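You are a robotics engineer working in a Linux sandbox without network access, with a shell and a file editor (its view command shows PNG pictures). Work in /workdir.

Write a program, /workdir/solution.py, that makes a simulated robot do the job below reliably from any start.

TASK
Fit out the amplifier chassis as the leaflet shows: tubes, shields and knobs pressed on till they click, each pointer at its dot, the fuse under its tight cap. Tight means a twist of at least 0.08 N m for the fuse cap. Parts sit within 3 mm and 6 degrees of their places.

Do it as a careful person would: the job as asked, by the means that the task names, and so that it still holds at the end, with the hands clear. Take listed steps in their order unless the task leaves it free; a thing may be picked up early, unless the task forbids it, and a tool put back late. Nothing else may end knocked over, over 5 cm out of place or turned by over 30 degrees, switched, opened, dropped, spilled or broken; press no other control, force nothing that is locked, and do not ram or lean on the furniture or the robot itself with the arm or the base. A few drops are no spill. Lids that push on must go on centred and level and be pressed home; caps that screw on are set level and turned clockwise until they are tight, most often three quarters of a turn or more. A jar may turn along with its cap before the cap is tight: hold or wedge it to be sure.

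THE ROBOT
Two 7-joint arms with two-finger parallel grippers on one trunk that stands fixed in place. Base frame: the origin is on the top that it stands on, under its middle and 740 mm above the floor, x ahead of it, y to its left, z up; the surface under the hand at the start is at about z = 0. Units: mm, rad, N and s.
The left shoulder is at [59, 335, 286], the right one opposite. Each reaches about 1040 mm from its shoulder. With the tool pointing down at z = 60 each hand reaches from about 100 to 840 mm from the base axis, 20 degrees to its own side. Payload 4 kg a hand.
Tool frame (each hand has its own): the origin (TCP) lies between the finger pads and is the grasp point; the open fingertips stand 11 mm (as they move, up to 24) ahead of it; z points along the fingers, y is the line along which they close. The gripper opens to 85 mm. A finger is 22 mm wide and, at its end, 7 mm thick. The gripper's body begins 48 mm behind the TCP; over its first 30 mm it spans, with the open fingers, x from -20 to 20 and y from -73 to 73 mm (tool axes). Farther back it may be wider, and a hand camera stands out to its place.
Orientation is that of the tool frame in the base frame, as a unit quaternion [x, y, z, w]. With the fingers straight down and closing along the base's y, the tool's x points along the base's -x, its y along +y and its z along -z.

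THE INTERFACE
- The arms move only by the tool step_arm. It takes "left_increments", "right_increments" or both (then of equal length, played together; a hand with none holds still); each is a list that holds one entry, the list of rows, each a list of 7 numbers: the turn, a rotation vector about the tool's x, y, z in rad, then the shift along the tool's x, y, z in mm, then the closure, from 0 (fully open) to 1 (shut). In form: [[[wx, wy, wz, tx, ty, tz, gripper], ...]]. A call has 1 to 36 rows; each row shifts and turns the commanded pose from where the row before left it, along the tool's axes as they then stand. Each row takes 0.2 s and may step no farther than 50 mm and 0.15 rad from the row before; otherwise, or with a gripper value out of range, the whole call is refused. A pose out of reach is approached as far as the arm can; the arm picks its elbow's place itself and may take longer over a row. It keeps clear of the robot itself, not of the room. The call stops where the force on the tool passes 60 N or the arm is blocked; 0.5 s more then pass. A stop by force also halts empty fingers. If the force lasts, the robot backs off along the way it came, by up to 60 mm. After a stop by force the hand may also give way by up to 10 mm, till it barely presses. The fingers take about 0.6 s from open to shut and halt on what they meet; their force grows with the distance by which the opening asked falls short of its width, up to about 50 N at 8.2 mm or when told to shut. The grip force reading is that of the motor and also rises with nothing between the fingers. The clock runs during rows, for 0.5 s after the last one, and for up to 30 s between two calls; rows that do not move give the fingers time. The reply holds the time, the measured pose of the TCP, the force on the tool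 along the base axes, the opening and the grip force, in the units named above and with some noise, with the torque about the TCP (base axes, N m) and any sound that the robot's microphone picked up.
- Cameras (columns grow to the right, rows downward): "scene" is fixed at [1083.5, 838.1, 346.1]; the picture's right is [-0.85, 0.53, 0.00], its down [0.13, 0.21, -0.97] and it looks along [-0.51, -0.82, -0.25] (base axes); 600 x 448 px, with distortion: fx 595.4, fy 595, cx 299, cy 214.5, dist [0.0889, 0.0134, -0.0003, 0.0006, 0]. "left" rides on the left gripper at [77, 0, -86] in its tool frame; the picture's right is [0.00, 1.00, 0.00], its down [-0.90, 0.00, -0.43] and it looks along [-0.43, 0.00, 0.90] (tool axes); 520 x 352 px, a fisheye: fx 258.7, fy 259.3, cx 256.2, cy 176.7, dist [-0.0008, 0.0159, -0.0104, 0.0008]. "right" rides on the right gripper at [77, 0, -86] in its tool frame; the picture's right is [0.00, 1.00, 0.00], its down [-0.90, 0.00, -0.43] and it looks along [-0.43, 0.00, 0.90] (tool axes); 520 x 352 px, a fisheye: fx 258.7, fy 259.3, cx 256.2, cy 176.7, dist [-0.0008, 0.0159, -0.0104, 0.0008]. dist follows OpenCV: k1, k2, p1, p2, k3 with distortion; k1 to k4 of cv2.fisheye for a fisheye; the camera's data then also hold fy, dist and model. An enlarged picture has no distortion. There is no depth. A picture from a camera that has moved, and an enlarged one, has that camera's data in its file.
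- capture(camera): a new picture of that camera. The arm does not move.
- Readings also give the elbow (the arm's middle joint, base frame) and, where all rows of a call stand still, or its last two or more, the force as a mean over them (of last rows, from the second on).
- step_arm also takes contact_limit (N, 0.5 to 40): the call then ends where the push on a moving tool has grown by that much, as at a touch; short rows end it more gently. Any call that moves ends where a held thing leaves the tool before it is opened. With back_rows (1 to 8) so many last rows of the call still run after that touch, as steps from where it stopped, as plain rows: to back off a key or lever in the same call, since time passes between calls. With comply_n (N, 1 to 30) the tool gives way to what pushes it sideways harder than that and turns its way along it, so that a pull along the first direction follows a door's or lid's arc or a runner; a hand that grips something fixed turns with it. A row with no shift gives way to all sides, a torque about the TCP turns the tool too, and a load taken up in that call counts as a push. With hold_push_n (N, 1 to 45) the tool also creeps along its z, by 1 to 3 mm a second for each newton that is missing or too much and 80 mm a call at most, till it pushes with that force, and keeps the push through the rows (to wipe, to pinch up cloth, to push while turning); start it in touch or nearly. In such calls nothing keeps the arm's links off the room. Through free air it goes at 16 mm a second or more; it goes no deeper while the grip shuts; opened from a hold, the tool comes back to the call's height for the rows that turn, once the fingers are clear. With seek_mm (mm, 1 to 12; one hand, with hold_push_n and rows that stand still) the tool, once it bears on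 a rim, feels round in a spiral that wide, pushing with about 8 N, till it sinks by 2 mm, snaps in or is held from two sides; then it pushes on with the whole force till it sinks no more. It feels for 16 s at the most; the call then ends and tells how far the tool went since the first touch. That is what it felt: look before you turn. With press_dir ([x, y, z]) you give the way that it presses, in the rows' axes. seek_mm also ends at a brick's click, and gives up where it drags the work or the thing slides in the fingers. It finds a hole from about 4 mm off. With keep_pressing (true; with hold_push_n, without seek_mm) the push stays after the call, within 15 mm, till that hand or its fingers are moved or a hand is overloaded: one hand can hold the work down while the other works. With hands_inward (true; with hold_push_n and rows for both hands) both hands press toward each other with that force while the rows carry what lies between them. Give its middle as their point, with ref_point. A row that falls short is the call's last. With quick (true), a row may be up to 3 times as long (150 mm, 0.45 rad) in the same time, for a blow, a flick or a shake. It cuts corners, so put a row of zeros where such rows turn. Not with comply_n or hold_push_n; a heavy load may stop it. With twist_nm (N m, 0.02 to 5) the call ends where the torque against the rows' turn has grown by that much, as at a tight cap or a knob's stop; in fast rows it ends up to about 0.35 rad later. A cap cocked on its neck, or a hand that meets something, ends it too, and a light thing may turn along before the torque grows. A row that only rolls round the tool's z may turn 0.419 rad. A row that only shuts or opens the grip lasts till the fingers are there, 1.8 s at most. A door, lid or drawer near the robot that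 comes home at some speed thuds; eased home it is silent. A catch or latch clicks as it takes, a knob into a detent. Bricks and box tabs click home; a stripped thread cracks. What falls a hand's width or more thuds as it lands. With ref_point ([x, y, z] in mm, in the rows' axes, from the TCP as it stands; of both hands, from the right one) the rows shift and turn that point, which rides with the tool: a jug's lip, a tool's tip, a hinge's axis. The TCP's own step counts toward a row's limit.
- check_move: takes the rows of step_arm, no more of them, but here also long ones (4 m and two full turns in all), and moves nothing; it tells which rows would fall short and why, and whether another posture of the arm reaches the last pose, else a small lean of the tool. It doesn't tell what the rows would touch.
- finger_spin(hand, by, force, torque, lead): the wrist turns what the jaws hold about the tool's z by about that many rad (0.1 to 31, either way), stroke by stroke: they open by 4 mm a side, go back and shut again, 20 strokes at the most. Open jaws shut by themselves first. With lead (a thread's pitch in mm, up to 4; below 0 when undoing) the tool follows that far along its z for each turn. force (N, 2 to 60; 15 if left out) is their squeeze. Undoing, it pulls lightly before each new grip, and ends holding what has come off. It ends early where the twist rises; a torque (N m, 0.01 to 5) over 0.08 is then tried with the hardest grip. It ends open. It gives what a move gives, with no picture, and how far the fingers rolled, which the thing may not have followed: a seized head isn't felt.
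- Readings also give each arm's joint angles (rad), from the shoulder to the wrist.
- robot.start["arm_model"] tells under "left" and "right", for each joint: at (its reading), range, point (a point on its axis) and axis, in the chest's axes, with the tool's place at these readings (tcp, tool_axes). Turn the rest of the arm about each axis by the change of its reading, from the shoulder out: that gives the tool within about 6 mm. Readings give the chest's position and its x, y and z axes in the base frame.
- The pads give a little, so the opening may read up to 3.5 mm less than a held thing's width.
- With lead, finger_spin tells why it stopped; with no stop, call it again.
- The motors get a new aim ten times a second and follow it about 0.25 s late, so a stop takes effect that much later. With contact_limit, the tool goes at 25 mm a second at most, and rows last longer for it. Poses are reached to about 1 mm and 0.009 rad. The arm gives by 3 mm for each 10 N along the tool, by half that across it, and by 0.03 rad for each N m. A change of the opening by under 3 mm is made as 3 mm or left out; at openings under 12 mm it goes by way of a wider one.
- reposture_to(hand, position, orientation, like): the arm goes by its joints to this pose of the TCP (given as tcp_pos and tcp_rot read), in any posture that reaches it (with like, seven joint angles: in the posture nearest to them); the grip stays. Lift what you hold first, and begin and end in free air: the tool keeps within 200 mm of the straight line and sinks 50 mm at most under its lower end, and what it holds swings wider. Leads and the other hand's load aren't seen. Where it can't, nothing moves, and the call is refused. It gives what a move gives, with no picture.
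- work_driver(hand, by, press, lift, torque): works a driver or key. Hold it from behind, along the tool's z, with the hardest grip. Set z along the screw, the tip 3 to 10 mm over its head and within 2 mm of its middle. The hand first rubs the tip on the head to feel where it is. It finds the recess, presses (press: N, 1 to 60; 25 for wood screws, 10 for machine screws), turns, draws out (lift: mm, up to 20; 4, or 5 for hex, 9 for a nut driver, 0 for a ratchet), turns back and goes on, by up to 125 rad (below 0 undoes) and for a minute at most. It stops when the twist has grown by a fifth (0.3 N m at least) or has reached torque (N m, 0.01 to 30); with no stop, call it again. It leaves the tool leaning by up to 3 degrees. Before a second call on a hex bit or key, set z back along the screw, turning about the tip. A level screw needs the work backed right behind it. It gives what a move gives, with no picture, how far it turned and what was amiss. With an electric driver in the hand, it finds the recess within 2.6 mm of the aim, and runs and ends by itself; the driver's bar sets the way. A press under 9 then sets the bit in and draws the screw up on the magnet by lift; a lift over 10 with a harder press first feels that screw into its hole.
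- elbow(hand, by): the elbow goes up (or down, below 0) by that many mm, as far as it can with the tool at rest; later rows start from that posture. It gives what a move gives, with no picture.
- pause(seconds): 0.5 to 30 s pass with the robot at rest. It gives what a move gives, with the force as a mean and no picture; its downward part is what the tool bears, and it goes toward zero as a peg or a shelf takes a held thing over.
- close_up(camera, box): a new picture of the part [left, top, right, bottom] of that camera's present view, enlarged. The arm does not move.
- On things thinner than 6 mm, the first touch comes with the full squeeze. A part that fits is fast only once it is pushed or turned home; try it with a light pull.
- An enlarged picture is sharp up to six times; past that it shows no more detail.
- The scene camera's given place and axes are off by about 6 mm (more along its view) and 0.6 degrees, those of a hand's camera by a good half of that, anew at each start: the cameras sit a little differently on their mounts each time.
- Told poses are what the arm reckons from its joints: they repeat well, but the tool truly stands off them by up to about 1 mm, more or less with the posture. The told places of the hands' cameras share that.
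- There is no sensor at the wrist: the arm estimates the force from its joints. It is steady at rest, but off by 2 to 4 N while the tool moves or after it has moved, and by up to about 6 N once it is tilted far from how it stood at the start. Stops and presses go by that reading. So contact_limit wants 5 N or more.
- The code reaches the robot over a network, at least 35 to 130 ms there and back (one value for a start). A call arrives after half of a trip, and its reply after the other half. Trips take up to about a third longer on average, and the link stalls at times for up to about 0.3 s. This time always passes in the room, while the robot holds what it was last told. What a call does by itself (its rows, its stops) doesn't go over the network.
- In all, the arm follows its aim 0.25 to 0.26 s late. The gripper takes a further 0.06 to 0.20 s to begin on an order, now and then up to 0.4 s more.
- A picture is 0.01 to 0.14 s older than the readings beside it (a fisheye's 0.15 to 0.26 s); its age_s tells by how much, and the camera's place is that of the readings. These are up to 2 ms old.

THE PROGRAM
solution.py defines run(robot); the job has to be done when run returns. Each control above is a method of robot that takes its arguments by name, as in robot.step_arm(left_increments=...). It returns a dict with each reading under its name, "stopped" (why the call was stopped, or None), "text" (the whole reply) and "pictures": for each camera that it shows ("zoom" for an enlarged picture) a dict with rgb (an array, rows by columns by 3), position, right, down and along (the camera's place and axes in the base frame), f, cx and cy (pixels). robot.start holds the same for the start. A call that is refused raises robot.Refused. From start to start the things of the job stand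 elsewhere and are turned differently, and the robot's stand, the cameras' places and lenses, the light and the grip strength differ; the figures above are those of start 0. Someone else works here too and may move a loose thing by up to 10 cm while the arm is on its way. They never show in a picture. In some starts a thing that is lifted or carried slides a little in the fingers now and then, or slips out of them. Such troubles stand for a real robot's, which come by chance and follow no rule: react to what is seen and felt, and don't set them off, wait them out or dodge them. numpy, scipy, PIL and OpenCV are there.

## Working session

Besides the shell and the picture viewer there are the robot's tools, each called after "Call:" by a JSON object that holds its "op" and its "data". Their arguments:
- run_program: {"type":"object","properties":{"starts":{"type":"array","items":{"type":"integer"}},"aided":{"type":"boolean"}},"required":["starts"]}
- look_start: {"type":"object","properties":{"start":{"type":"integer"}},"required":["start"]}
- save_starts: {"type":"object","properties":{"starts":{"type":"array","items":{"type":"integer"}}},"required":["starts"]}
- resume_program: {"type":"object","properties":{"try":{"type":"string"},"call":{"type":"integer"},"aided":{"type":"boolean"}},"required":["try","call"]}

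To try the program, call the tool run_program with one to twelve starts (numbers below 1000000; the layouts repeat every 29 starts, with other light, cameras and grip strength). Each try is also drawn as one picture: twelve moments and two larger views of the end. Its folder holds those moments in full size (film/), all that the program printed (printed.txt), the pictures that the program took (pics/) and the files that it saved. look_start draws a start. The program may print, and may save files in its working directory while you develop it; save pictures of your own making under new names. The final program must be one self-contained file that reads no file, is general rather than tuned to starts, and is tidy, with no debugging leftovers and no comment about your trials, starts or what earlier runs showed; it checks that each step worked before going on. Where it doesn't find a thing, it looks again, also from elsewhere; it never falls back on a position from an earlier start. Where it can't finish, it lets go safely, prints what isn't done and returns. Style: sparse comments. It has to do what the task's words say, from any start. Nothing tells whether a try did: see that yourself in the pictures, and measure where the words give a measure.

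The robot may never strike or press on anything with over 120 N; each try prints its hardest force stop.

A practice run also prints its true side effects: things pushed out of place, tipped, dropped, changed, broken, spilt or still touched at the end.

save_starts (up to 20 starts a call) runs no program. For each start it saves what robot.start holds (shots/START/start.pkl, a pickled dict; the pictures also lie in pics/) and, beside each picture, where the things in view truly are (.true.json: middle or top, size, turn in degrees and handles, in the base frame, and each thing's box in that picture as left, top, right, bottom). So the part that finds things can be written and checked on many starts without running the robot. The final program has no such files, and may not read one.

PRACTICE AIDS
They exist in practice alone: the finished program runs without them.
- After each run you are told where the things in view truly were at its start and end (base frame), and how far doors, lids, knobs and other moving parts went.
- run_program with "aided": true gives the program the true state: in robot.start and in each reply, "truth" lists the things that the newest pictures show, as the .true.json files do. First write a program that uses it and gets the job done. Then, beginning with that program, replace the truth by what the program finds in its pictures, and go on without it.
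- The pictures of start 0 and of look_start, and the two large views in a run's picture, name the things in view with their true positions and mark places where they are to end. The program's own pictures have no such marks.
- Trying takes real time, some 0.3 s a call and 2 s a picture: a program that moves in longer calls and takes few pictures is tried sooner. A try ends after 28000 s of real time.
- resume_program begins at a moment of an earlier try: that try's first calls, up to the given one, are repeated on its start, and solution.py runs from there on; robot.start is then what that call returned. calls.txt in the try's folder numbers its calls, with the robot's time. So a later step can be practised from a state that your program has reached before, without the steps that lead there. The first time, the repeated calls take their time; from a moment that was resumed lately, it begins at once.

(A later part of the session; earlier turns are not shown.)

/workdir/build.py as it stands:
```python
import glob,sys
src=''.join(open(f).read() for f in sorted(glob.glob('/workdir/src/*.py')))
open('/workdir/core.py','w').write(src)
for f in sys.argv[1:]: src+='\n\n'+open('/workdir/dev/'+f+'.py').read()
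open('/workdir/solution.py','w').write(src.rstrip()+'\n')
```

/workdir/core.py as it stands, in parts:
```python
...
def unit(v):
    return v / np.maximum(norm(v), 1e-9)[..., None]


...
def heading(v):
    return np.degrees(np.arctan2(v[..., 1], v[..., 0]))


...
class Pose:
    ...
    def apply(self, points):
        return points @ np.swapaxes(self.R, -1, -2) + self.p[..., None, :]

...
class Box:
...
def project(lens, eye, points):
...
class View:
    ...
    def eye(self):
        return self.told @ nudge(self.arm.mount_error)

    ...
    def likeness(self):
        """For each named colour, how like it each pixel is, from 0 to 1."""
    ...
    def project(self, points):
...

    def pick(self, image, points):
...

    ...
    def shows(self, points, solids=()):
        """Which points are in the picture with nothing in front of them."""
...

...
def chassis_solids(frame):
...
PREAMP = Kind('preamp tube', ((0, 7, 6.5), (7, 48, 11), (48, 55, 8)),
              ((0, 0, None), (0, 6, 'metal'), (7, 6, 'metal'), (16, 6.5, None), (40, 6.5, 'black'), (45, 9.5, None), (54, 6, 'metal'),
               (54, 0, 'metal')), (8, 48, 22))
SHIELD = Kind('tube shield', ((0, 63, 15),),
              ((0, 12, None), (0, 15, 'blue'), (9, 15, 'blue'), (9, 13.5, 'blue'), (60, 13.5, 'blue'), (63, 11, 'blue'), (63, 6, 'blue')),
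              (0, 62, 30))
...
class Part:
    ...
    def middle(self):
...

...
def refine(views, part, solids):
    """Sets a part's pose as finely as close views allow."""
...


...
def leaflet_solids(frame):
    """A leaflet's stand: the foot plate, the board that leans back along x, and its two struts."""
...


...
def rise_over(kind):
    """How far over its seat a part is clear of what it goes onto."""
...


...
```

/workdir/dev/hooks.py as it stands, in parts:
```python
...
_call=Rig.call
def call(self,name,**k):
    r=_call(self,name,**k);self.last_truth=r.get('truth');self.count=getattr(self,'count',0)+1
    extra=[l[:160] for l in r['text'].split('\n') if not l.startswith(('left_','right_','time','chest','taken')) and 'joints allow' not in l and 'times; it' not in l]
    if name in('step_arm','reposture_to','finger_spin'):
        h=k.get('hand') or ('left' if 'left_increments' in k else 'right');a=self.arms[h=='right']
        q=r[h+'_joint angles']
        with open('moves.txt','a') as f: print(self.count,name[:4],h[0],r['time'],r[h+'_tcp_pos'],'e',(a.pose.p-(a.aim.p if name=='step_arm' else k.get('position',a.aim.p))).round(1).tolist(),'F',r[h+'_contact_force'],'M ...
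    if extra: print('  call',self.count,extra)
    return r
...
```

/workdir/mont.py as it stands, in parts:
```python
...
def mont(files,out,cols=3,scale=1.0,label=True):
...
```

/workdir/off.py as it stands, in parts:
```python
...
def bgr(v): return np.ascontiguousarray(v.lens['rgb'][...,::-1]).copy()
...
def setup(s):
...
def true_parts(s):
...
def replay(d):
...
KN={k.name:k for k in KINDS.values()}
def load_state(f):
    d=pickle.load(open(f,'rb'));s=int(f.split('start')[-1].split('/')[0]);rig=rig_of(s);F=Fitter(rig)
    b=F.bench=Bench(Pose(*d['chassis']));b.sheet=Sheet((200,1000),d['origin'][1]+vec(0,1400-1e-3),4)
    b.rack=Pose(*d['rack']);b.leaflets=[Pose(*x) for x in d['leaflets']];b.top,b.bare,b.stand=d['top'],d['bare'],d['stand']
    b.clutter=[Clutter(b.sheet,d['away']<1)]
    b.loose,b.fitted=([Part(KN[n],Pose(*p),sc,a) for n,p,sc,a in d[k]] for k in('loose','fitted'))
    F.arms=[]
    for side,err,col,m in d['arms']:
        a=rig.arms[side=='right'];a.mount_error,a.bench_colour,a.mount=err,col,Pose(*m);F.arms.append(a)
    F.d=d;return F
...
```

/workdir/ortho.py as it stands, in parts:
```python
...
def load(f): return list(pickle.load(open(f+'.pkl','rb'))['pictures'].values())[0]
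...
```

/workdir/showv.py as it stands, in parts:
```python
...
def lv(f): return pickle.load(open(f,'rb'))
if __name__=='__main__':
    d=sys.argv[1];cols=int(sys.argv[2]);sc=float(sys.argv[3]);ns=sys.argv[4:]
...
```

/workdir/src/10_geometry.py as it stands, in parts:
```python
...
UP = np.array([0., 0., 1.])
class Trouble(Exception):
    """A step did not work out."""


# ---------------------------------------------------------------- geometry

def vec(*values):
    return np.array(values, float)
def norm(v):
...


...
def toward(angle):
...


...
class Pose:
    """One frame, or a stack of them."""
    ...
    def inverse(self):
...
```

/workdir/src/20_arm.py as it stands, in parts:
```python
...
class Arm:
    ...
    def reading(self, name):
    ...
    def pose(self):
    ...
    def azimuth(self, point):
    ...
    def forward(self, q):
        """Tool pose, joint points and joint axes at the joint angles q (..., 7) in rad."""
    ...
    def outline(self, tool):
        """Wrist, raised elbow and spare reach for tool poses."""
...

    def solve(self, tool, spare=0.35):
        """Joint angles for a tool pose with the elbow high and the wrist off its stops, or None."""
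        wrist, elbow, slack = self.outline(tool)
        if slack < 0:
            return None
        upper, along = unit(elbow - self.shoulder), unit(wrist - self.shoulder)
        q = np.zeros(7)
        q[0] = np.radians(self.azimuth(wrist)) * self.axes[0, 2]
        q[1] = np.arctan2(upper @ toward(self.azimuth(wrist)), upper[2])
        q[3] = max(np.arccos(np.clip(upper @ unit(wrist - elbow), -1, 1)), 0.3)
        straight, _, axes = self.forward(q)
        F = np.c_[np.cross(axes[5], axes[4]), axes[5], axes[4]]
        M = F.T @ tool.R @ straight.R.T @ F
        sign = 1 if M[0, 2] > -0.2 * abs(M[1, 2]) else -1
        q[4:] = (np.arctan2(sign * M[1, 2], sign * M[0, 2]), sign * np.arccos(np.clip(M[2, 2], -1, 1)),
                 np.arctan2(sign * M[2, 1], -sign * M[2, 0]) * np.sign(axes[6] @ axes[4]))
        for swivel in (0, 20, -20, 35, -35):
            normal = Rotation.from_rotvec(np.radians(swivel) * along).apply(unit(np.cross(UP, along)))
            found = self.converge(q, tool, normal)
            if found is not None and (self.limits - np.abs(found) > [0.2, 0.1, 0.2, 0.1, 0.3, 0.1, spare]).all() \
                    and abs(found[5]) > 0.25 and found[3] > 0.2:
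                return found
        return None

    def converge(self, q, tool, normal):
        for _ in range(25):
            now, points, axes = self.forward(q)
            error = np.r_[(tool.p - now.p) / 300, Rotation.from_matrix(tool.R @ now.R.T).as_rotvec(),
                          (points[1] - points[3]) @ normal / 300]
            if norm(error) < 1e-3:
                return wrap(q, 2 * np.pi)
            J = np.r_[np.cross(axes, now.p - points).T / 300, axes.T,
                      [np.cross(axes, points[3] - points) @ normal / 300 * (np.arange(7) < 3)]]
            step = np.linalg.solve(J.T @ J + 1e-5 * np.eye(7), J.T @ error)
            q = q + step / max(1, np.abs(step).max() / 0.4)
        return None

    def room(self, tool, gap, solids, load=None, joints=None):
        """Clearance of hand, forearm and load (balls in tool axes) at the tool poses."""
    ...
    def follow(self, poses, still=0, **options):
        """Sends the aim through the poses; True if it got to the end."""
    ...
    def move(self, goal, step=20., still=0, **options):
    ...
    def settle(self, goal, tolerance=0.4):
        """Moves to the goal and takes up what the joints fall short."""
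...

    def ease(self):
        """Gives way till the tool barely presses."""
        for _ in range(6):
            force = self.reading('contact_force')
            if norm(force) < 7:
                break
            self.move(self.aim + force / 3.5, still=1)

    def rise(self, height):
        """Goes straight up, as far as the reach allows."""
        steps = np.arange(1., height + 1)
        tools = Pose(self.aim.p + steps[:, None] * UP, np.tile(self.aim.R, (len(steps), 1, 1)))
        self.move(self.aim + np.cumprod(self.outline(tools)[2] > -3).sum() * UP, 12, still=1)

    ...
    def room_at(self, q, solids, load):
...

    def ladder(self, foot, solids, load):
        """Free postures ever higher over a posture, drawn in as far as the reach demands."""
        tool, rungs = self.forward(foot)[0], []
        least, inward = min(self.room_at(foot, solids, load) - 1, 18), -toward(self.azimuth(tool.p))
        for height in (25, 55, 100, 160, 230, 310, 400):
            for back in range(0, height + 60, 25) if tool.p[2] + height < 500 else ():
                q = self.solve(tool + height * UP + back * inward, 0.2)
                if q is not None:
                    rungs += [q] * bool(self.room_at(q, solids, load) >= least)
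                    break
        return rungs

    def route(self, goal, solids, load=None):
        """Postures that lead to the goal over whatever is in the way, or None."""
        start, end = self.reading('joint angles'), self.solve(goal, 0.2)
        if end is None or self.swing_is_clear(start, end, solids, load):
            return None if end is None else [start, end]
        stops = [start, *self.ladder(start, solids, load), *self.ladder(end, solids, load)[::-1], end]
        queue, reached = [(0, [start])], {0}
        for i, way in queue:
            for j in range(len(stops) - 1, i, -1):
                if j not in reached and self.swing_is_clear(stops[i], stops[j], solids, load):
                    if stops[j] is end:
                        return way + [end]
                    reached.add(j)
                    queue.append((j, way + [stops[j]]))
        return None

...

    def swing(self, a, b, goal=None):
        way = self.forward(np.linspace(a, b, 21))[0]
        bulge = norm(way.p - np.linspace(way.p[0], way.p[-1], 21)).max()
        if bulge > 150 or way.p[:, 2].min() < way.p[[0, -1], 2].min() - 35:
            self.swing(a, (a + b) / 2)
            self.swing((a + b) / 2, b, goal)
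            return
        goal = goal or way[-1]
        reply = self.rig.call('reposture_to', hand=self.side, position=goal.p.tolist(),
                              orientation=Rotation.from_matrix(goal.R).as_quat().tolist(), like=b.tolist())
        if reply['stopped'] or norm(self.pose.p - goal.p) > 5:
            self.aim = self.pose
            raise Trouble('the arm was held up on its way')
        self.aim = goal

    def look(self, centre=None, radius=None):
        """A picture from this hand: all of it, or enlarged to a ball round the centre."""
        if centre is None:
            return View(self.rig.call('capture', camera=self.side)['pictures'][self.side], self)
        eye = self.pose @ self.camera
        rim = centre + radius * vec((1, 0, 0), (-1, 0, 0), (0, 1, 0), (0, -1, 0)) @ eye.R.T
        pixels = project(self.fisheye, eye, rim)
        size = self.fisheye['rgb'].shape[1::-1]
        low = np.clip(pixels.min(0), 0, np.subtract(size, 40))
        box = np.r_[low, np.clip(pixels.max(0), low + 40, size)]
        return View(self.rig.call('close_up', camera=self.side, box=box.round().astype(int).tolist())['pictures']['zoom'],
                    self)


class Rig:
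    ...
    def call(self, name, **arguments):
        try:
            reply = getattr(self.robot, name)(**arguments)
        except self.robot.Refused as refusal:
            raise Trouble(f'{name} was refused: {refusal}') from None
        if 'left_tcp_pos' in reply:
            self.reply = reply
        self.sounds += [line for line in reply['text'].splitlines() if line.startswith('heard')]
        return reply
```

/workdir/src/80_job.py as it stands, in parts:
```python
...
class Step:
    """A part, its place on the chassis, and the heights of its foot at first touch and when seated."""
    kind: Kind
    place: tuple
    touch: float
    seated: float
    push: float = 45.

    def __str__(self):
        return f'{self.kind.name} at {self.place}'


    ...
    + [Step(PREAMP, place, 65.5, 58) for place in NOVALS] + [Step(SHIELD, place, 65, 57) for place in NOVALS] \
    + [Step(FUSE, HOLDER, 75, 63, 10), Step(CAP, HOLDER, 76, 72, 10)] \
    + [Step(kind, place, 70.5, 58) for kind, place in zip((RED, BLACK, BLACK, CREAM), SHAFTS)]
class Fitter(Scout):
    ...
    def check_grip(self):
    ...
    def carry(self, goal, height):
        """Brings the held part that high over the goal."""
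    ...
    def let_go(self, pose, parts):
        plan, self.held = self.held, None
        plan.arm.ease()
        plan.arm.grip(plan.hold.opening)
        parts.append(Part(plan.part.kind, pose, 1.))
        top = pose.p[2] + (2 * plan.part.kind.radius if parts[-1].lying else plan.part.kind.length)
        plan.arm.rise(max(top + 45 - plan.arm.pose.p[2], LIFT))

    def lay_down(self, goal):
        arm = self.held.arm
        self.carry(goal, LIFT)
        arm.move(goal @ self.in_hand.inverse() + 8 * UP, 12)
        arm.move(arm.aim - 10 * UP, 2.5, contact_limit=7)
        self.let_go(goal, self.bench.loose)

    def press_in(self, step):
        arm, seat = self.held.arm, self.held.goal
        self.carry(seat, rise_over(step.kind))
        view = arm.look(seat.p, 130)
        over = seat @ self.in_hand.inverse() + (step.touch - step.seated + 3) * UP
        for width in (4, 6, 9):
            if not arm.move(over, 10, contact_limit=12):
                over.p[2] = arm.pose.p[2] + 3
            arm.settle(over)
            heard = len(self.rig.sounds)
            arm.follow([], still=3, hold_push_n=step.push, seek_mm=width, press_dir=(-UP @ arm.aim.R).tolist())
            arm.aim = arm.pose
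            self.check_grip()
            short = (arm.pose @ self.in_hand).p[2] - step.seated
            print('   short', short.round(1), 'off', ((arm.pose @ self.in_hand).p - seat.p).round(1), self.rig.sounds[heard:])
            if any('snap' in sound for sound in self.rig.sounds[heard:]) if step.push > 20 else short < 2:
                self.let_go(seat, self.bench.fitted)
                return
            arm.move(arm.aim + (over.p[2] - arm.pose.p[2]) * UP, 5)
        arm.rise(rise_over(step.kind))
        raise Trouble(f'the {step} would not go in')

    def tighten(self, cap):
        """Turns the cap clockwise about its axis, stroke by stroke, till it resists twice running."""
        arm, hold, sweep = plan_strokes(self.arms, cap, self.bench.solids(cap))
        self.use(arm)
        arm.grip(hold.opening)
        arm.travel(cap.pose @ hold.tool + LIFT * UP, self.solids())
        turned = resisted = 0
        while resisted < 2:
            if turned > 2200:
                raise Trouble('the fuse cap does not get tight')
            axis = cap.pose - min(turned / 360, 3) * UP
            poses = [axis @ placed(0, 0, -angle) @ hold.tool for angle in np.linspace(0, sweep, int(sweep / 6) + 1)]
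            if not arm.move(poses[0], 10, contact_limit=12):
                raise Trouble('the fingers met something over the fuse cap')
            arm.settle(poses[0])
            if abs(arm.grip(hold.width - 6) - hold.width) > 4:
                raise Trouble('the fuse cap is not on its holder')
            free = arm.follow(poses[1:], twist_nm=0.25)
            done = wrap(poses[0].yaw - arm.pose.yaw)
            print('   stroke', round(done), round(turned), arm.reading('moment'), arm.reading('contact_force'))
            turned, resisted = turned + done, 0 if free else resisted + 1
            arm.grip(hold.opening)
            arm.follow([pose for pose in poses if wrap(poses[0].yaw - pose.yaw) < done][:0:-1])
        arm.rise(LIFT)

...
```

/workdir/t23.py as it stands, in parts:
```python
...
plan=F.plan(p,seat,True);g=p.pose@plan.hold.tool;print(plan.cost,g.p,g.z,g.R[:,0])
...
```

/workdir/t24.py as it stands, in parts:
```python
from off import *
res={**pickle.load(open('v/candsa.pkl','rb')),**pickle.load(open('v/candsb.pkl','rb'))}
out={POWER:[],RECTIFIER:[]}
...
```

```bash
cd /workdir && export OMP_NUM_THREADS=1 OPENBLAS_NUM_THREADS=1 && sed -n '157,162p' runs/024_start9/calls.txt | cut -c1-300; python3 - <<'E'
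p='src/20_arm.py';s=open(p).read()
old=s[s.index("    def ladder"):s.index("    def route")]
s=s.replace(old,'''    def ladder(self, foot, solids, load):
        """Postures ever higher over a posture, each shifted toward room and reach."""
        tool, rungs, gap = self.forward(foot)[0], [], round(float(self.reading('finger_gap')))
        asides = np.r_[[(0, 0, 0)], *(share * toward(np.arange(0, 360, 30.)) for share in (0.4, 0.9))]
        for height in (20, 30, 40, 50, 60, 70, 80, 80):
            if tool.p[2] > 420:
                break
            tools = Pose(tool.p + height * (UP + asides), np.tile(tool.R, (len(asides), 1, 1)))
            merit = np.minimum(self.room(tools, gap, solids, load), self.outline(tools)[2]) - 3 * norm(asides)
            for index in np.argsort(-merit)[:6]:
                if (q := self.solve(tools[index], 0.2)) is not None:
                    rungs += [q] * bool(self.room_at(q, solids, load) > 1)
                    break
            tool = tools[index if q is not None else merit.argmax()]
        return rungs

''')
old=s[s.index("    def swing(self"):s.index("    def look(")]
s=s.replace(old,'''    def swing(self, a, b, goal=None):
        way = self.forward(np.linspace(a, b, 21))[0]
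        bulge = norm(way.p - np.linspace(way.p[0], way.p[-1], 21)).max()
        if bulge < 150 and way.p[:, 2].min() > way.p[[0, -1], 2].min() - 35:
            try:
                return self.reposture(goal or way[-1], b)
            except Refusal:
                if np.abs(b - a).max() < 0.3:
                    raise
        self.swing(a, (a + b) / 2)
        self.swing((a + b) / 2, b, goal)

    def reposture(self, goal, like):
        reply = self.rig.call('reposture_to', hand=self.side, position=goal.p.tolist(),
                              orientation=Rotation.from_matrix(goal.R).as_quat().tolist(), like=like.tolist())
        if reply['stopped'] or norm(self.pose.p - goal.p) > 5:
            self.aim = self.pose
            raise Trouble('the arm was held up on its way')
        self.aim = goal

''')
s=s.replace("raise Trouble(f'{name} was refused","raise Refusal(f'{name} was refused")
old=s[s.index("    def ease("):s.index("    def rise(")]
s=s.replace(old,'''    def press(self, limit):
        """Presses straight down ever harder till it clicks, then eases off; True if it clicked."""
        heard, rest = len(self.rig.sounds), self.reading('contact_force')
        for _ in range(12):
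            force = self.reading('contact_force') - rest
            if self.rig.clicked(heard) or force[2] > limit:
                break
            self.move(self.aim + force * [0.2, 0.2, 0] - 4.5 * UP, 2.5, still=1)
        self.move(Pose(self.pose.p, self.aim.R), 4, still=1)
        return self.rig.clicked(heard)

    def feel_for_hole(self, width):
        """Feels round on a rim; True if the load sank in, else it is lifted clear."""
        if not self.follow([], still=3, hold_push_n=12, seek_mm=width, press_dir=(-UP @ self.aim.R).tolist()):
            return True
        self.aim = self.pose
        self.move(self.aim + 22 * UP, 5, still=1)
        self.reposture(self.pose, self.reading('joint angles'))
        return False

''')
s+='''
    def clicked(self, since):
        return any('snap' in sound or 'click' in sound for sound in self.sounds[since:])
'''
open(p,'w').write(s)
p='src/10_geometry.py';s=open(p).read()
s=s.replace('''    """A step did not work out."""
''','''    """A step did not work out."""


class Refusal(Trouble):
    """The robot would not carry out a call."""
''')
open(p,'w').write(s)

p='src/80_job.py';s=open(p).read()
old=s[s.index("    def press_in"):s.index("    def tighten")]
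s=s.replace(old,'''    def foot(self):
        return (self.held.arm.pose @ self.in_hand).p[2]

    def enter(self, step, seated):
        """Gets the held part into the mouth of its place; True if it went in."""
        arm = self.held.arm
        for width in (5, 7, 10):
            if arm.move(seated + (step.touch - step.seated + 3) * UP, 10, contact_limit=10):
                arm.settle(arm.aim)
                arm.move(arm.aim - (self.foot() - step.seated + 2) * UP, 2.5, still=1, contact_limit=7)
            if self.foot() < step.touch - 2.5:
                return True
            print('   blocked at', self.foot().round(1))
            if arm.feel_for_hole(width):
                return True
            self.check_grip()
        return False

    def press_in(self, step):
        arm, seat = self.held.arm, self.held.goal
        self.carry(seat, rise_over(step.kind))
        view = arm.look(seat.p, 130)
        heard = len(self.rig.sounds)
        for _ in range(2):
            if not self.enter(step, seat @ self.in_hand.inverse()):
                break
            if step.clicks and not self.rig.clicked(heard):
                arm.press(46)
            self.check_grip()
            print('   off', ((arm.pose @ self.in_hand).p - seat.p).round(1), self.rig.sounds[heard:])
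            if self.rig.clicked(heard) if step.clicks else self.foot() < step.touch - 2.5:
                arm.move(Pose(arm.pose.p, arm.aim.R), still=1)
                return self.let_go(seat, self.bench.fitted)
        arm.rise(rise_over(step.kind))
        raise Trouble(f'the {step} would not go in')

''')
s=s.replace("    push: float = 45.\n","    clicks: bool = True\n").replace("75, 63, 10)","75, 63, False)").replace("76, 72, 10)","76, 72, False)")
s=s.replace("        plan.arm.ease()\n","").replace("                arm.ease()\n","")
s=s.replace("        arm.move(arm.aim - 10 * UP, 2.5, contact_limit=7)\n","        arm.move(arm.aim - 9 * UP, 2.5, still=1, contact_limit=7)\n        arm.move(Pose(arm.pose.p, arm.aim.R), still=1)\n")
open(p,'w').write(s)
p='dev/hooks.py';s=open(p).read()
s=s.replace("    r=_call(self,name,**k);","    try: r=_call(self,name,**k)\n    except Refusal as e:\n        print('  REFUSED',getattr(self,'count',0),np.round(k.get('position',0)),np.round(k.get('like',0),2),self.reply[k.get('hand','left')+'_joint angles'],e);raise\n    ")
s=s.replace("if extra: print('  call',self.count,extra)","extra=[e[:70] for e in extra if 'contact' not in e and 'snap' not in e and 'sank and' not in e and 'push on' not in e]\n    if extra: print('  call',self.count,extra)")
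open(p,'w').write(s)
E
python3 build.py hooks log; python3 t23.py
```

```text
157 296.9 s step_arm
158 298.7 s step_arm
159 299.8 s reposture_to
160 300.6 s step_arm
161 302.0 s step_arm
162 303.6 s step_arm
13.74767929037261 [624.37 -56.32  28.42] [ 0.46 -0.7  -0.54] [ 0.3  -0.46  0.84]
[ 0.38  0.93  0.    1.83  0.85 -0.71 -0.35]
room 4.067487270739932 [(0, 3.6), (50, 4.1), (75, -0.0), (105, -8.8), (150, 0.4), (210, 20.0), (280, 20.0)]
   [ 0.34  0.89  0.    1.82  0.94 -0.69 -0.42] [633.36 -40.73  98.42]
   [ 0.31  0.82  0.    1.81  1.05 -0.66 -0.53] [639.36 -30.34 128.42]
   [ 0.3   0.76  0.    1.75  1.22 -0.61 -0.72] [655.36 -30.34 168.42]
   [ 0.3   0.67  0.    1.72 -1.75  0.58  2.21] [655.37 -30.34 218.42]
   [ 0.3   0.57  0.    1.66 -1.51  0.57  1.92] [655.37 -30.34 278.42]
   [ 0.3   0.48  0.    1.56 -1.22  0.61  1.58] [655.37 -30.34 348.43]
   [ 0.3   0.42  0.    1.39 -0.96  0.72  1.25] [655.37 -30.34 428.43]
[593.97 428.57 157.  ] [-0.   -0.57 -0.82] [ 0.01  0.82 -0.57] [-0.48  0.88  0.    1.18 -0.54  1.43 -0.91]
   [ 0.38  0.93  0.    1.83  0.85 -0.71 -0.35] [624.37 -56.32  78.42]
   [ 0.31  0.82  0.    1.81  1.05 -0.66 -0.53] [639.36 -30.34 128.42]
   [-0.48  0.76  0.    0.94 -0.54  1.73 -1.09] [593.97 428.57 297.  ]
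   [-0.48  0.88  0.    1.18 -0.54  1.43 -0.91] [593.97 428.57 157.  ]
```

```bash
cd /workdir && export OMP_NUM_THREADS=1 OPENBLAS_NUM_THREADS=1 && python3 - <<'E'
p='src/20_arm.py';s=open(p).read()
old=s[s.index("    def solve("):s.index("    def converge(")]
s=s.replace(old,'''    def guess(self, tool):
        wrist, elbow, _ = self.outline(tool)
        upper, q = unit(elbow - self.shoulder), np.zeros(7)
        q[0] = np.radians(self.azimuth(wrist)) * self.axes[0, 2]
        q[1] = np.arctan2(upper @ toward(self.azimuth(wrist)), upper[2])
        q[3] = max(np.arccos(np.clip(upper @ unit(wrist - elbow), -1, 1)), 0.3)
        straight, _, axes = self.forward(q)
        F = np.c_[np.cross(axes[5], axes[4]), axes[5], axes[4]]
        M = F.T @ tool.R @ straight.R.T @ F
        sign = 1 if M[0, 2] > -0.2 * abs(M[1, 2]) else -1
        q[4:] = (np.arctan2(sign * M[1, 2], sign * M[0, 2]), sign * np.arccos(np.clip(M[2, 2], -1, 1)),
                 np.arctan2(sign * M[2, 1], -sign * M[2, 0]) * np.sign(axes[6] @ axes[4]))
        return q

    def solve(self, tool, spare=0.35, near=None):
        """Joint angles for a tool pose with the elbow high and the wrist off its stops, or None."""
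        wrist, _, slack = self.outline(tool)
        if slack < 0:
            return None
        q, along = self.guess(tool) if near is None else near, unit(wrist - self.shoulder)
        for swivel in (0, 20, -20, 35, -35):
            normal = Rotation.from_rotvec(np.radians(swivel) * along).apply(unit(np.cross(UP, along)))
            found = self.converge(q, tool, normal)
            if found is not None and (self.limits - np.abs(found) > [0.2, 0.1, 0.2, 0.1, 0.3, 0.1, spare]).all() \\
                    and abs(found[5]) > 0.25 and found[3] > 0.2:
                return found
        return None

''')
s=s.replace("if (q := self.solve(tools[index], 0.2)) is not None:","if (q := self.solve(tools[index], 0.2, (rungs or [foot])[-1])) is not None:")
open(p,'w').write(s)
E
python3 build.py hooks log; python3 t23.py | tail -13
```

```text
room 4.067487270739932 [(0, 3.6), (50, 4.1), (75, -0.0), (105, -8.8), (150, 0.4), (210, 20.0), (280, 20.0)]
   [ 0.34  0.89  0.    1.82  0.94 -0.69 -0.42] [633.37 -40.73  98.42]
   [ 0.31  0.82  0.    1.81  1.05 -0.66 -0.53] [639.37 -30.34 128.42]
   [ 0.3   0.76  0.    1.75  1.22 -0.61 -0.72] [655.33 -30.31 168.4 ]
   [ 0.3   0.67  0.    1.72  1.39 -0.58 -0.94] [655.34 -30.31 218.39]
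   [ 0.3   0.57  0.    1.66  1.64 -0.57 -1.22] [655.3  -30.27 278.36]
   [ 0.3   0.48  0.    1.55  1.92 -0.61 -1.57] [655.31 -30.27 348.5 ]
   [ 0.3   0.42  0.    1.39  2.19 -0.72 -1.9 ] [655.37 -30.34 428.42]
[593.97 428.57 157.  ] [-0.   -0.57 -0.82] [ 0.01  0.82 -0.57] [-0.48  0.88  0.    1.18 -0.54  1.43 -0.91]
   [ 0.38  0.93  0.    1.83  0.85 -0.71 -0.35] [624.37 -56.32  78.42]
   [ 0.31  0.82  0.    1.81  1.05 -0.66 -0.53] [639.37 -30.34 128.42]
   [-0.48  0.76  0.    0.94 -0.54  1.73 -1.09] [593.95 428.57 296.99]
   [-0.48  0.88  0.    1.18 -0.54  1.43 -0.91] [593.97 428.57 157.  ]
```

Call:
{"op": "run_program", "data": {"starts": [9], "aided": true}}

```text
start 9: the program ran to its end; ended at 1409 s after 670 calls; force stops 0; side effects: none; picture: runs/025_start9/film.png
truly, at the start (base frame, mm): amplifier chassis middle [650.0, 356.0, 58.0], turned 89.0 degrees; cartridge fuse middle [732.0, 91.0, 22.0], turned 87.0 degrees; rectifier tube middle [624.0, 69.0, 48.0], turned 87.0 degrees; power tube middle [632.0, -73.0, 16.0], turned -158.0 degrees; power tube middle [627.0, 127.0, 54.0], turned 87.0 degrees; preamp tube middle [694.0, -35.0, 11.0], turned -11.0 degrees; preamp tube middle [689.0, 65.0, 41.0], turned 87.0 degrees; preamp tube middle [692.0, 123.0, 41.0], turned 87.0 degrees; tube shield middle [582.0, 612.0, 32.0], turned 73.0 degrees; tube shield middle [591.0, 676.0, 32.0], turned 112.0 degrees; tube shield middle [429.0, 773.0, 15.0], turned 46.0 degrees; fuse cap middle [744.0, 688.0, 12.0], turned -147.0 degrees; red pointer knob middle [681.0, 697.0, 9.0], turned 146.0 degrees; black pointer knob middle [806.0, 626.0, 9.0], turned -176.0 degrees; black pointer knob middle [518.0, 666.0, 9.0], turned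 -175.0 degrees; cream pointer knob middle [646.0, 572.0, 9.0], turned -69.0 degrees
truly, at the end (base frame, mm): amplifier chassis middle [650.0, 356.0, 58.0], turned 89.0 degrees; cartridge fuse middle [732.0, 91.0, 22.0], turned 87.0 degrees; rectifier tube middle [594.0, 297.0, 95.0], turned 89.0 degrees; power tube middle [595.0, 417.0, 101.0], turned 98.0 degrees; power tube middle [594.0, 357.0, 101.0], turned 129.0 degrees; preamp tube middle [653.0, 446.0, 86.0], turned -38.0 degrees; preamp tube middle [653.0, 386.0, 86.0], turned 109.0 degrees; preamp tube middle [652.0, 326.0, 86.0], turned 119.0 degrees; tube shield middle [653.0, 386.0, 89.0], turned 43.0 degrees; tube shield middle [652.0, 326.0, 89.0], turned 66.0 degrees; tube shield middle [429.0, 775.0, 15.0], turned -48.0 degrees; fuse cap middle [744.0, 688.0, 12.0], turned -147.0 degrees; red pointer knob middle [681.0, 697.0, 9.0], turned 146.0 degrees; black pointer knob middle [806.0, 626.0, 9.0], turned -176.0 degrees; black pointer knob middle [518.0, 666.0, 9.0], turned -175.0 degrees; cream pointer knob middle [646.0, 572.0, 9.0], turned -69.0 degrees
he tool changed by as much']
   blocked at 114.5
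  call 581 ['the left tool went since the first touch: [-0.8, -6.2, -0.1]']
tube shield at (0, 90): the tube shield at (0, 90) would not go in; trying again
  REFUSED 587 [405. 749. 429.] [ 0.23  0.22  1.48  1.64  2.51 -0.9  -2.46] [-0.173, 0.485, 0.775, 1.459, 0.717, 0.225, -1.737] reposture_to was refused: it found no way there; nothing moved
  REFUSED 587 [565. 824. 557.] [ 0.02  0.35  1.11  1.55  1.65 -0.34 -2.14] [-0.173, 0.485, 0.775, 1.459, 0.717, 0.225, -1.737] reposture_to was refused: it found no way there; nothing moved
  REFUSED 588 [565. 824. 557.] [ 0.02  0.35  1.11  1.55  1.65 -0.34 -2.14] [-0.106, 0.403, 0.888, 1.508, 0.977, -0.035, -1.712] reposture_to was refused: it found no way there; nothing moved
  REFUSED 591 [405. 749.  79.] [-0.96  0.66  0.01  2.19  0.35 -0.42 -0.16] [0.243, 0.237, 1.511, 1.641, 2.464, -0.915, -2.429] reposture_to was refused: it found no way there; nothing moved
   [held] true-believed [ 0.7  2.1 -0.1] tilt 90 / 90.3 yaw 
tube shield at (0, 90) left seat [430. 772.  15.] L 17
   [pick] true-believed [1.  2.4 0. ] tilt 90 / 90.0 yaw 
   [held] true-believed [ 0.7 -0.1 -0.9] tilt 180 / 0.3 yaw 
  call 623 ['stopped in row 3 (left hand): the force on the tool changed by as much']
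   blocked at 114.1
  call 624 ['the left tool went since the first touch: [-1.9, -5.1, -0.1]']
  call 627 ['stopped in row 4 (left hand): the force on the tool changed by as much']
   blocked at 114.3
  call 628 ['the left tool went since the first touch: [-5.7, 1.6, -0.1]']
  call 631 ['stopped in row 4 (left hand): the force on the tool changed by as much']
   blocked at 114.1
  call 632 ['the left tool went since the first touch: [-1.3, -6.4, -0.1]']
tube shield at (0, 90): the tube shield at (0, 90) would not go in; trying again
  REFUSED 637 [406. 750. 349.] [ 0.05  0.26  1.29  1.84  2.3  -0.72 -2.21] [-0.293, 0.497, 0.635, 1.562, 0.702, 0.323, -1.677] reposture_to was refused: it found no way there; nothing moved
  REFUSED 637 [509. 861. 454.] [-0.12  0.38  0.97  1.7   1.5  -0.2  -1.94] [-0.293, 0.497, 0.635, 1.562, 0.702, 0.323, -1.677] reposture_to was refused: it found no way there; nothing moved
   [held] true-believed [ 0.6  2.5 -0.6] tilt 90 / 89.9 yaw 
Stopped: the tube shield at (0, 90) could not be fitted. Not done: tube shield at (0, 90), fuse at (10, -125), fuse cap at (10, -125), red knob at (56, -90), black knob at (56, -30), black knob at (56, 30), cream knob at (56, 90).
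```

```bash
cd /workdir
grep -v "force on the tool changed" runs/025_start9/printed.txt | cut -c1-150 | head -75
```

```text
== call 68 cpu 17
rectifier tube at (-58, -60) left seat [623.  68.  48.]  8
   [pick] true-believed [1.3 0.5 0. ] tilt 0 / 0.0 yaw 
   [held] true-believed [ 0.   0.4 -1.1] tilt 0 / 0.2 yaw 
   off [0.7 0.7 0.4] ['heard: snap']
== call 99 cpu 18
power tube at (-58, 0) left seat [626. 126.  54.]  8
   [pick] true-believed [1.  0.8 0. ] tilt 0 / 0.0 yaw 
   [held] true-believed [1.5 0.3 0.1] tilt 0 / 0.2 yaw 
   off [0.1 0.1 0.1] ['heard: snap']
== call 128 cpu 19
power tube at (-58, 60) left seat [632. -75.  16.] L 15
   [pick] true-believed [-0.5  1.9 -0.5] tilt 92 / 92.0 yaw 
   [held] true-believed [ 1.4 -2.4  2.2] tilt 4 / 0.2 yaw 
   blocked at 67.3
  call 153 ['the left tool went since the first touch: [-1.9, 3.7, -8.6]']
   off [0.5 2.2 0.1] ['heard: snap']
== call 160 cpu 21
preamp tube at (0, -30) left seat [691. 122.  40.]  8
   [pick] true-believed [1.3 0.7 0.5] tilt 0 / 0.0 yaw 
   [held] true-believed [ 0.7 -0.5 -0.1] tilt 0 / 0.1 yaw 
   off [0.2 0.4 0.1] ['heard: snap']
== call 194 cpu 23
preamp tube at (0, 30) left seat [687.  64.  40.]  8
   [pick] true-believed [1.8 0.7 0.5] tilt 0 / 0.0 yaw 
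   [held] true-believed [1.  0.6 0.2] tilt 1 / 0.2 yaw 
   off [0.3 0.2 0. ] ['heard: snap']
== call 223 cpu 23
preamp tube at (0, 90) left shift [690. -33.  11.] L 46
   [pick] true-believed [ 3.5 -2.1  0. ] tilt 90 / 90.0 yaw 
   [held] true-believed [ 2.  -0.7  0. ] tilt 90 / 89.9 yaw 
preamp tube at (0, 90) left seat [564. -74.  11.] L 15
   [pick] true-believed [2.  2.1 0. ] tilt 90 / 90.0 yaw 
   [held] true-believed [-0.   1.4  2.7] tilt 0 / 0.0 yaw 
   off [ 1.8 -0.6 -3. ] ['heard: snap']
== call 278 cpu 27
tube shield at (0, -30) left seat [590. 675.  32.]  9
   [pick] true-believed [1.  1.4 0.5] tilt 0 / 0.0 yaw 
   [held] true-believed [1.8 0.1 0.3] tilt 0 / 0.1 yaw 
   blocked at 64.6
  call 302 ['the left tool went since the first touch: [-1.1, -0.7, 0.2]']
   off [ 0.9  0.6 -2.8] ['heard: snap']
== call 312 cpu 29
tube shield at (0, 30) left seat [580. 611.  32.]  10
   [pick] true-believed [2.  1.4 0.5] tilt 0 / 0.0 yaw 
   [held] true-believed [ 1.3  0.2 -0.6] tilt 0 / 0.2 yaw 
   blocked at 65.2
  call 335 ['the left tool went since the first touch: [-1.6, 0.0, -6.6]']
   off [-0.5  0.8  0.2] ['heard: snap']
== call 343 cpu 31
tube shield at (0, 90) left seat [428. 771.  15.] L 17
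   [pick] true-believed [1.  1.9 0. ] tilt 90 / 90.0 yaw 
  REFUSED 360 [435. 807. 157.] [-0.52  0.63  0.36  1.67  0.21  0.47 -1.24] [-0.459, 0.499, 0.66, 2.119, 1.292, -0.424, -1.26] reposture_to was refused
   [held] true-believed [ 0.8  0.7 -1.6] tilt 180 / 0.2 yaw 
   blocked at 114.6
  call 368 ['the left tool went since the first touch: [-2.2, -5.0, -0.1]']
   blocked at 114.6
  call 372 ['the left tool went since the first touch: [-5.6, 2.2, -0.2]']
   blocked at 114.4
  call 376 ['the left tool went since the first touch: [-5.5, 2.0, -0.1]']
tube shield at (0, 90): the tube shield at (0, 90) would not go in; trying again
  REFUSED 381 [411. 759. 349.] [ 0.04  0.27  1.24  1.82  2.35 -0.67 -2.33] [-0.283, 0.511, 0.648, 1.546, 0.696, 0.351, -1.709] reposture_to was refuse
  REFUSED 381 [513. 863. 452.] [-0.13  0.39  0.93  1.69  1.54 -0.15 -2.04] [-0.283, 0.511, 0.648, 1.546, 0.696, 0.351, -1.709] reposture_to was refuse
  REFUSED 384 [411. 759. 129.] [-0.94  0.54  0.01  2.14  0.42 -0.26 -0.29] [0.051, 0.283, 1.264, 1.824, 2.328, -0.677, -2.314] reposture_to was refuse
   [held] true-believed [ 0.9  1.9 -0.2] tilt 90 / 89.9 yaw 
tube shield at (0, 90) left seat [430. 770.  15.] L 17
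   [pick] true-believed [1.5 1.9 0. ] tilt 90 / 90.0 yaw 
   [held] true-believed [ 0.8  0.1 -0.8] tilt 180 / 0.1 yaw 
   blocked at 114.3
  call 421 ['the left tool went since the first touch: [-2.8, -5.0, -0.1]']
   blocked at 114.4
  call 425 ['the left tool went since the first touch: [-1.1, -6.6, -0.1]']
   blocked at 114.2
  call 429 ['the left tool went since the first touch: [-5.8, 1.4, -0.2]']
tube shield at (0, 90): the tube shield at (0, 90) would not go in; trying again
```

```bash
cd /workdir && export OMP_NUM_THREADS=1 OPENBLAS_NUM_THREADS=1 && grep -o "'dq', [0-9.]*" runs/025_start9/moves.txt | sort | uniq -c | tail -4; cat > t25.py <<'E'
from off import *
import sys
def noted(v):
    n,p,R=v.d['note'];return Part(KN[n],Pose(np.array(p),np.array(R)))
if __name__=='__main__':
  s,rig,V,C,wide,close=replay(sys.argv[1]);ims=[]
  for v in V:
    if v.d['tag'] in('inspect','confirm') and v.d['note'] and noted(v).lying:
        p=noted(v);c=v.project(p.middle[None])[0];r=55*v.lens['f']/norm(v.eye.p-p.middle)
        im=cv2.resize(cv2.getRectSubPix(bgr(v),(int(2*r),int(2*r)),tuple(map(float,c))),(260,260),interpolation=cv2.INTER_CUBIC);cv2.putText(im,v.name[-8:-4]+v.d['tag'],(2,12),0,.4,(0,255,255),1);ims.append(im)
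  mont(ims[:12],'v/m.png',6)
E
python3 t25.py runs/025_start9
```

```text
      1 'dq', 0.16
      1 'dq', 0.22
      1 'dq', 0.26
      1 'dq', 0.31
```

View /workdir/v/m.png

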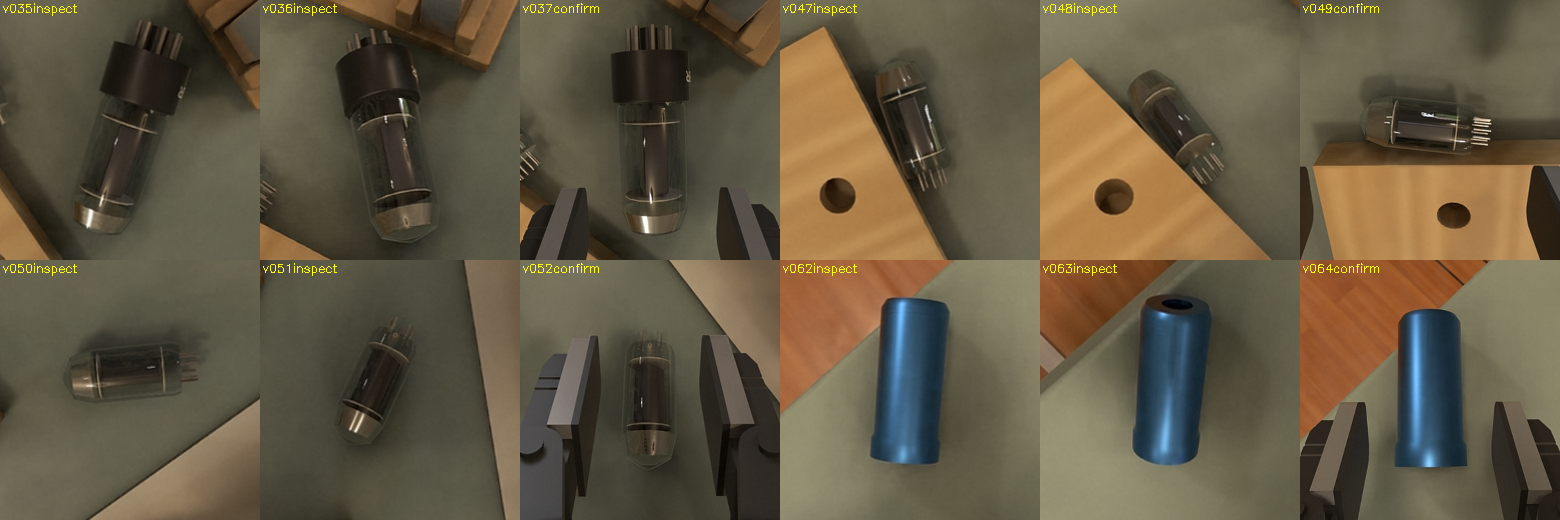

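```bash
cd /workdir && export OMP_NUM_THREADS=1 OPENBLAS_NUM_THREADS=1 && cat > t26.py <<'E'
from off import *
import sys
res={**pickle.load(open('v/candsa.pkl','rb')),**pickle.load(open('v/candsb.pkl','rb'))}
def width(views,part,z0,z1,colour,solids=()):
    axis=part.pose.apply(np.arange(z0,z1+.1)[:,None]*UP);out=[]
    for view in views:
        across=unit(np.cross(part.pose.z,view.eye.p-part.middle))
        pts=axis[:,None]+np.arange(-part.kind.radius-2.5,part.kind.radius+2.6,.5)[:,None]*across
        if view.shows(pts).all(): out.append(view.pick(view.likeness[colour],pts).sum(1).mean()*.5)
    return np.array(out)
ims=[];sh=[];pr=[]
for s,r in sorted(res.items()):
    rig,V,C=setup(s);Z=[v for v in V if v.lens.get('model')!='fisheye'][1:];S=chassis_solids(C)[:5]+[Box(r['rack'],(-80,80),(-85,85),(0,20))]+[x for f in r['leaflets'] for x in leaflet_solids(f)[1:]]
    cs=[Part(KN[n],p,sc,a) for n,p,sc,a in r['cands']]
    for k,c,lying,t in true_parts(s):
        if not lying or k not in(SHIELD,PREAMP): continue
        near=[x for x in cs if x.kind is k and x.lying and norm(x.middle-c)<9]
        if not near: continue
        p=max(near,key=lambda x:x.score);vs=[v for v in Z if v.shows(p.pose.apply(np.array([0,.5,1])[:,None]*k.length*UP),S).all()]
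        if not vs: continue
        refine(vs,p,S)
        if k is SHIELD:
            a,b=width(vs,p,3,7,'blue'),width(vs,p,56,60,'blue');n=min(len(a),len(b))
            if n: sh.append((a.mean()-b.mean())*np.sign(np.cos(np.radians(heading(p.pose.z)-t['yaw']))))
        else:
            a,b=width(vs,p,3,10,'metal'),width(vs,p,45,52,'metal')
            if not(len(a) and len(b)): continue
            d=b.mean()-a.mean();pr.append(d)
            v=min(vs,key=lambda v:norm(v.eye.p-p.middle)/unit(v.eye.p-p.middle)[2]**3)
            pts=p.middle+np.arange(-38,38,.4)[::-1,None,None]*p.pose.z+np.arange(-20,20,.4)[None,:,None]*np.cross(p.pose.z,UP)
            im=v.pick(v.lens['rgb'],pts)[...,::-1].copy();im=np.clip(im*1.4,0,255).astype(np.uint8);cv2.putText(im,f'{s}:{d:.1f}',(2,12),0,.4,(0,255,255),1);ims.append(im)
print(np.sort(sh).round(1));print(np.sort(pr).round(1));mont(ims,'v/m.png',16)
E
python3 t26.py
```

```text
[-0.8  0.   1.   1.2  1.3  1.3  1.4  1.5  1.5  1.6  1.6  1.6  1.6  1.6  1.7  1.8  1.8  1.8  1.8  1.9  2.   2.   2.1  2.1  2.1  2.1  2.1  2.2  2.2  2.3  2.3  2.3  2.4  2.4  2.4  2.4  2.5  2.5  2.5
  2.5  2.6  2.6  2.6  2.6  2.6  2.7  2.8  2.8  2.8  2.9  2.9  3.   3.1  3.2  3.2  3.3  3.3  3.4  3.5  3.5  4.6]
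[-3.7 -2.4 -1.5 -0.9 -0.6 -0.4  0.9  1.5  2.1  2.6  2.8  3.3  3.7  4.   4.   4.5  5.9  6.1  6.1  6.3  6.7  7.   7.1  7.1  7.4  7.8  7.9  8.   8.1  8.9  9.7 11. ]
```

View /workdir/v/m.png

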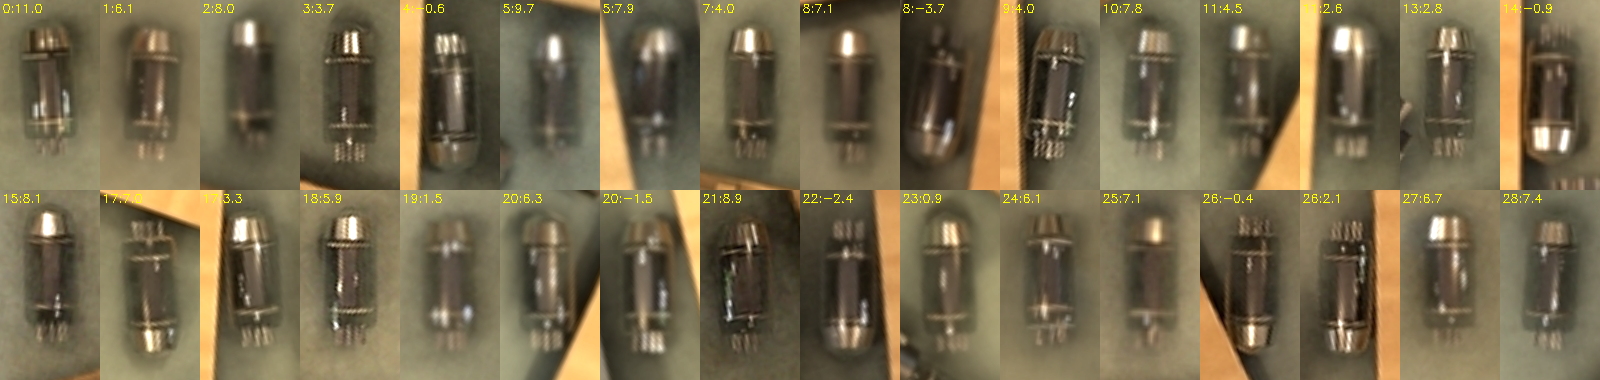

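```bash
cd /workdir && export OMP_NUM_THREADS=1 OPENBLAS_NUM_THREADS=1 && cat > t27.py <<'E'
from off import *
res={**pickle.load(open('v/candsa.pkl','rb')),**pickle.load(open('v/candsb.pkl','rb'))}
D=[];i=0;wrong={4,9,15,17,24,28,29}
for s,r in sorted(res.items()):
    rig,V,C=setup(s);Z=[v for v in V if v.lens.get('model')!='fisheye'][1:];S=chassis_solids(C)[:5]+[Box(r['rack'],(-80,80),(-85,85),(0,20))]+[x for f in r['leaflets'] for x in leaflet_solids(f)[1:]]
    cs=[Part(KN[n],p,sc,a) for n,p,sc,a in r['cands']]
    for k,c,lying,t in true_parts(s):
        if not lying or k is not PREAMP: continue
        near=[x for x in cs if x.kind is k and x.lying and norm(x.middle-c)<9]
        if not near: continue
        p=max(near,key=lambda x:x.score);vs=[v for v in Z if v.shows(p.pose.apply(np.array([0,.5,1])[:,None]*k.length*UP),S).all()]
        if not vs: continue
        refine(vs,p,S);z=p.pose.z*(-1 if i in wrong else 1);i+=1
        for v in vs:
            across=unit(np.cross(z,v.eye.p-c))
            pts=c+np.arange(-40,40.1,.5)[:,None,None]*z+np.arange(-16,16.1,.5)[None,:,None]*across
            D.append((s,i,v.pick(v.colours,pts),float(abs(unit(v.eye.p-c)@z))))
pickle.dump(D,open('v/pre.pkl','wb'));print(i,len(D))
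A=np.array([d[2] for d in D]);T=np.stack([A[...,0],A[...,1]+.25*A[...,2]],-1)
M=np.median(T,0)
ims=[np.dstack([np.clip(128+g*M[...,c],0,255).astype(np.uint8)]*3)[::-1] for c,g in((0,200),(1,800))]
ims+=[np.dstack([np.clip(128+g*(M-M[::-1])[...,c],0,255).astype(np.uint8)]*3)[::-1] for c,g in((0,200),(1,800))]
mont(ims,'v/m.png',4,2.5)
print(np.c_[np.arange(-40,40.1,.5)+27.5,M[:,24:41,0].mean(1),M[:,24:41,1].mean(1),M[:,[17,18,19,45,46,47],1].mean(1)][20:142:4].T)
E
python3 t27.py
```

```text
32 86
[[-2.5  -0.5   1.5   3.5   5.5   7.5   9.5  11.5  13.5  15.5  17.5  19.5  21.5  23.5  25.5  27.5  29.5  31.5  33.5  35.5  37.5  39.5  41.5  43.5  45.5  47.5  49.5  51.5  53.5  55.5  57.5 ]
 [-0.3  -0.31 -0.31 -0.32 -0.38 -0.48 -0.49 -0.48 -0.47 -0.51 -0.57 -0.59 -0.6  -0.6  -0.59 -0.59 -0.59 -0.59 -0.59 -0.58 -0.52 -0.43 -0.29 -0.17 -0.11 -0.16 -0.32 -0.4  -0.44 -0.41 -0.35]
 [ 0.02  0.03  0.05  0.06  0.05  0.04  0.05  0.06  0.07  0.08  0.08  0.08  0.08  0.08  0.08  0.08  0.08  0.08  0.08  0.08  0.08  0.08  0.08  0.07  0.07  0.07  0.05  0.03  0.01  0.01  0.01]
 [ 0.01  0.02  0.02  0.03  0.02  0.02  0.01  0.03  0.04  0.04  0.03  0.02  0.01  0.02  0.02  0.02  0.02  0.02  0.02  0.03  0.04  0.05  0.05  0.05  0.04  0.04  0.03  0.02  0.01  0.01  0.01]]
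```

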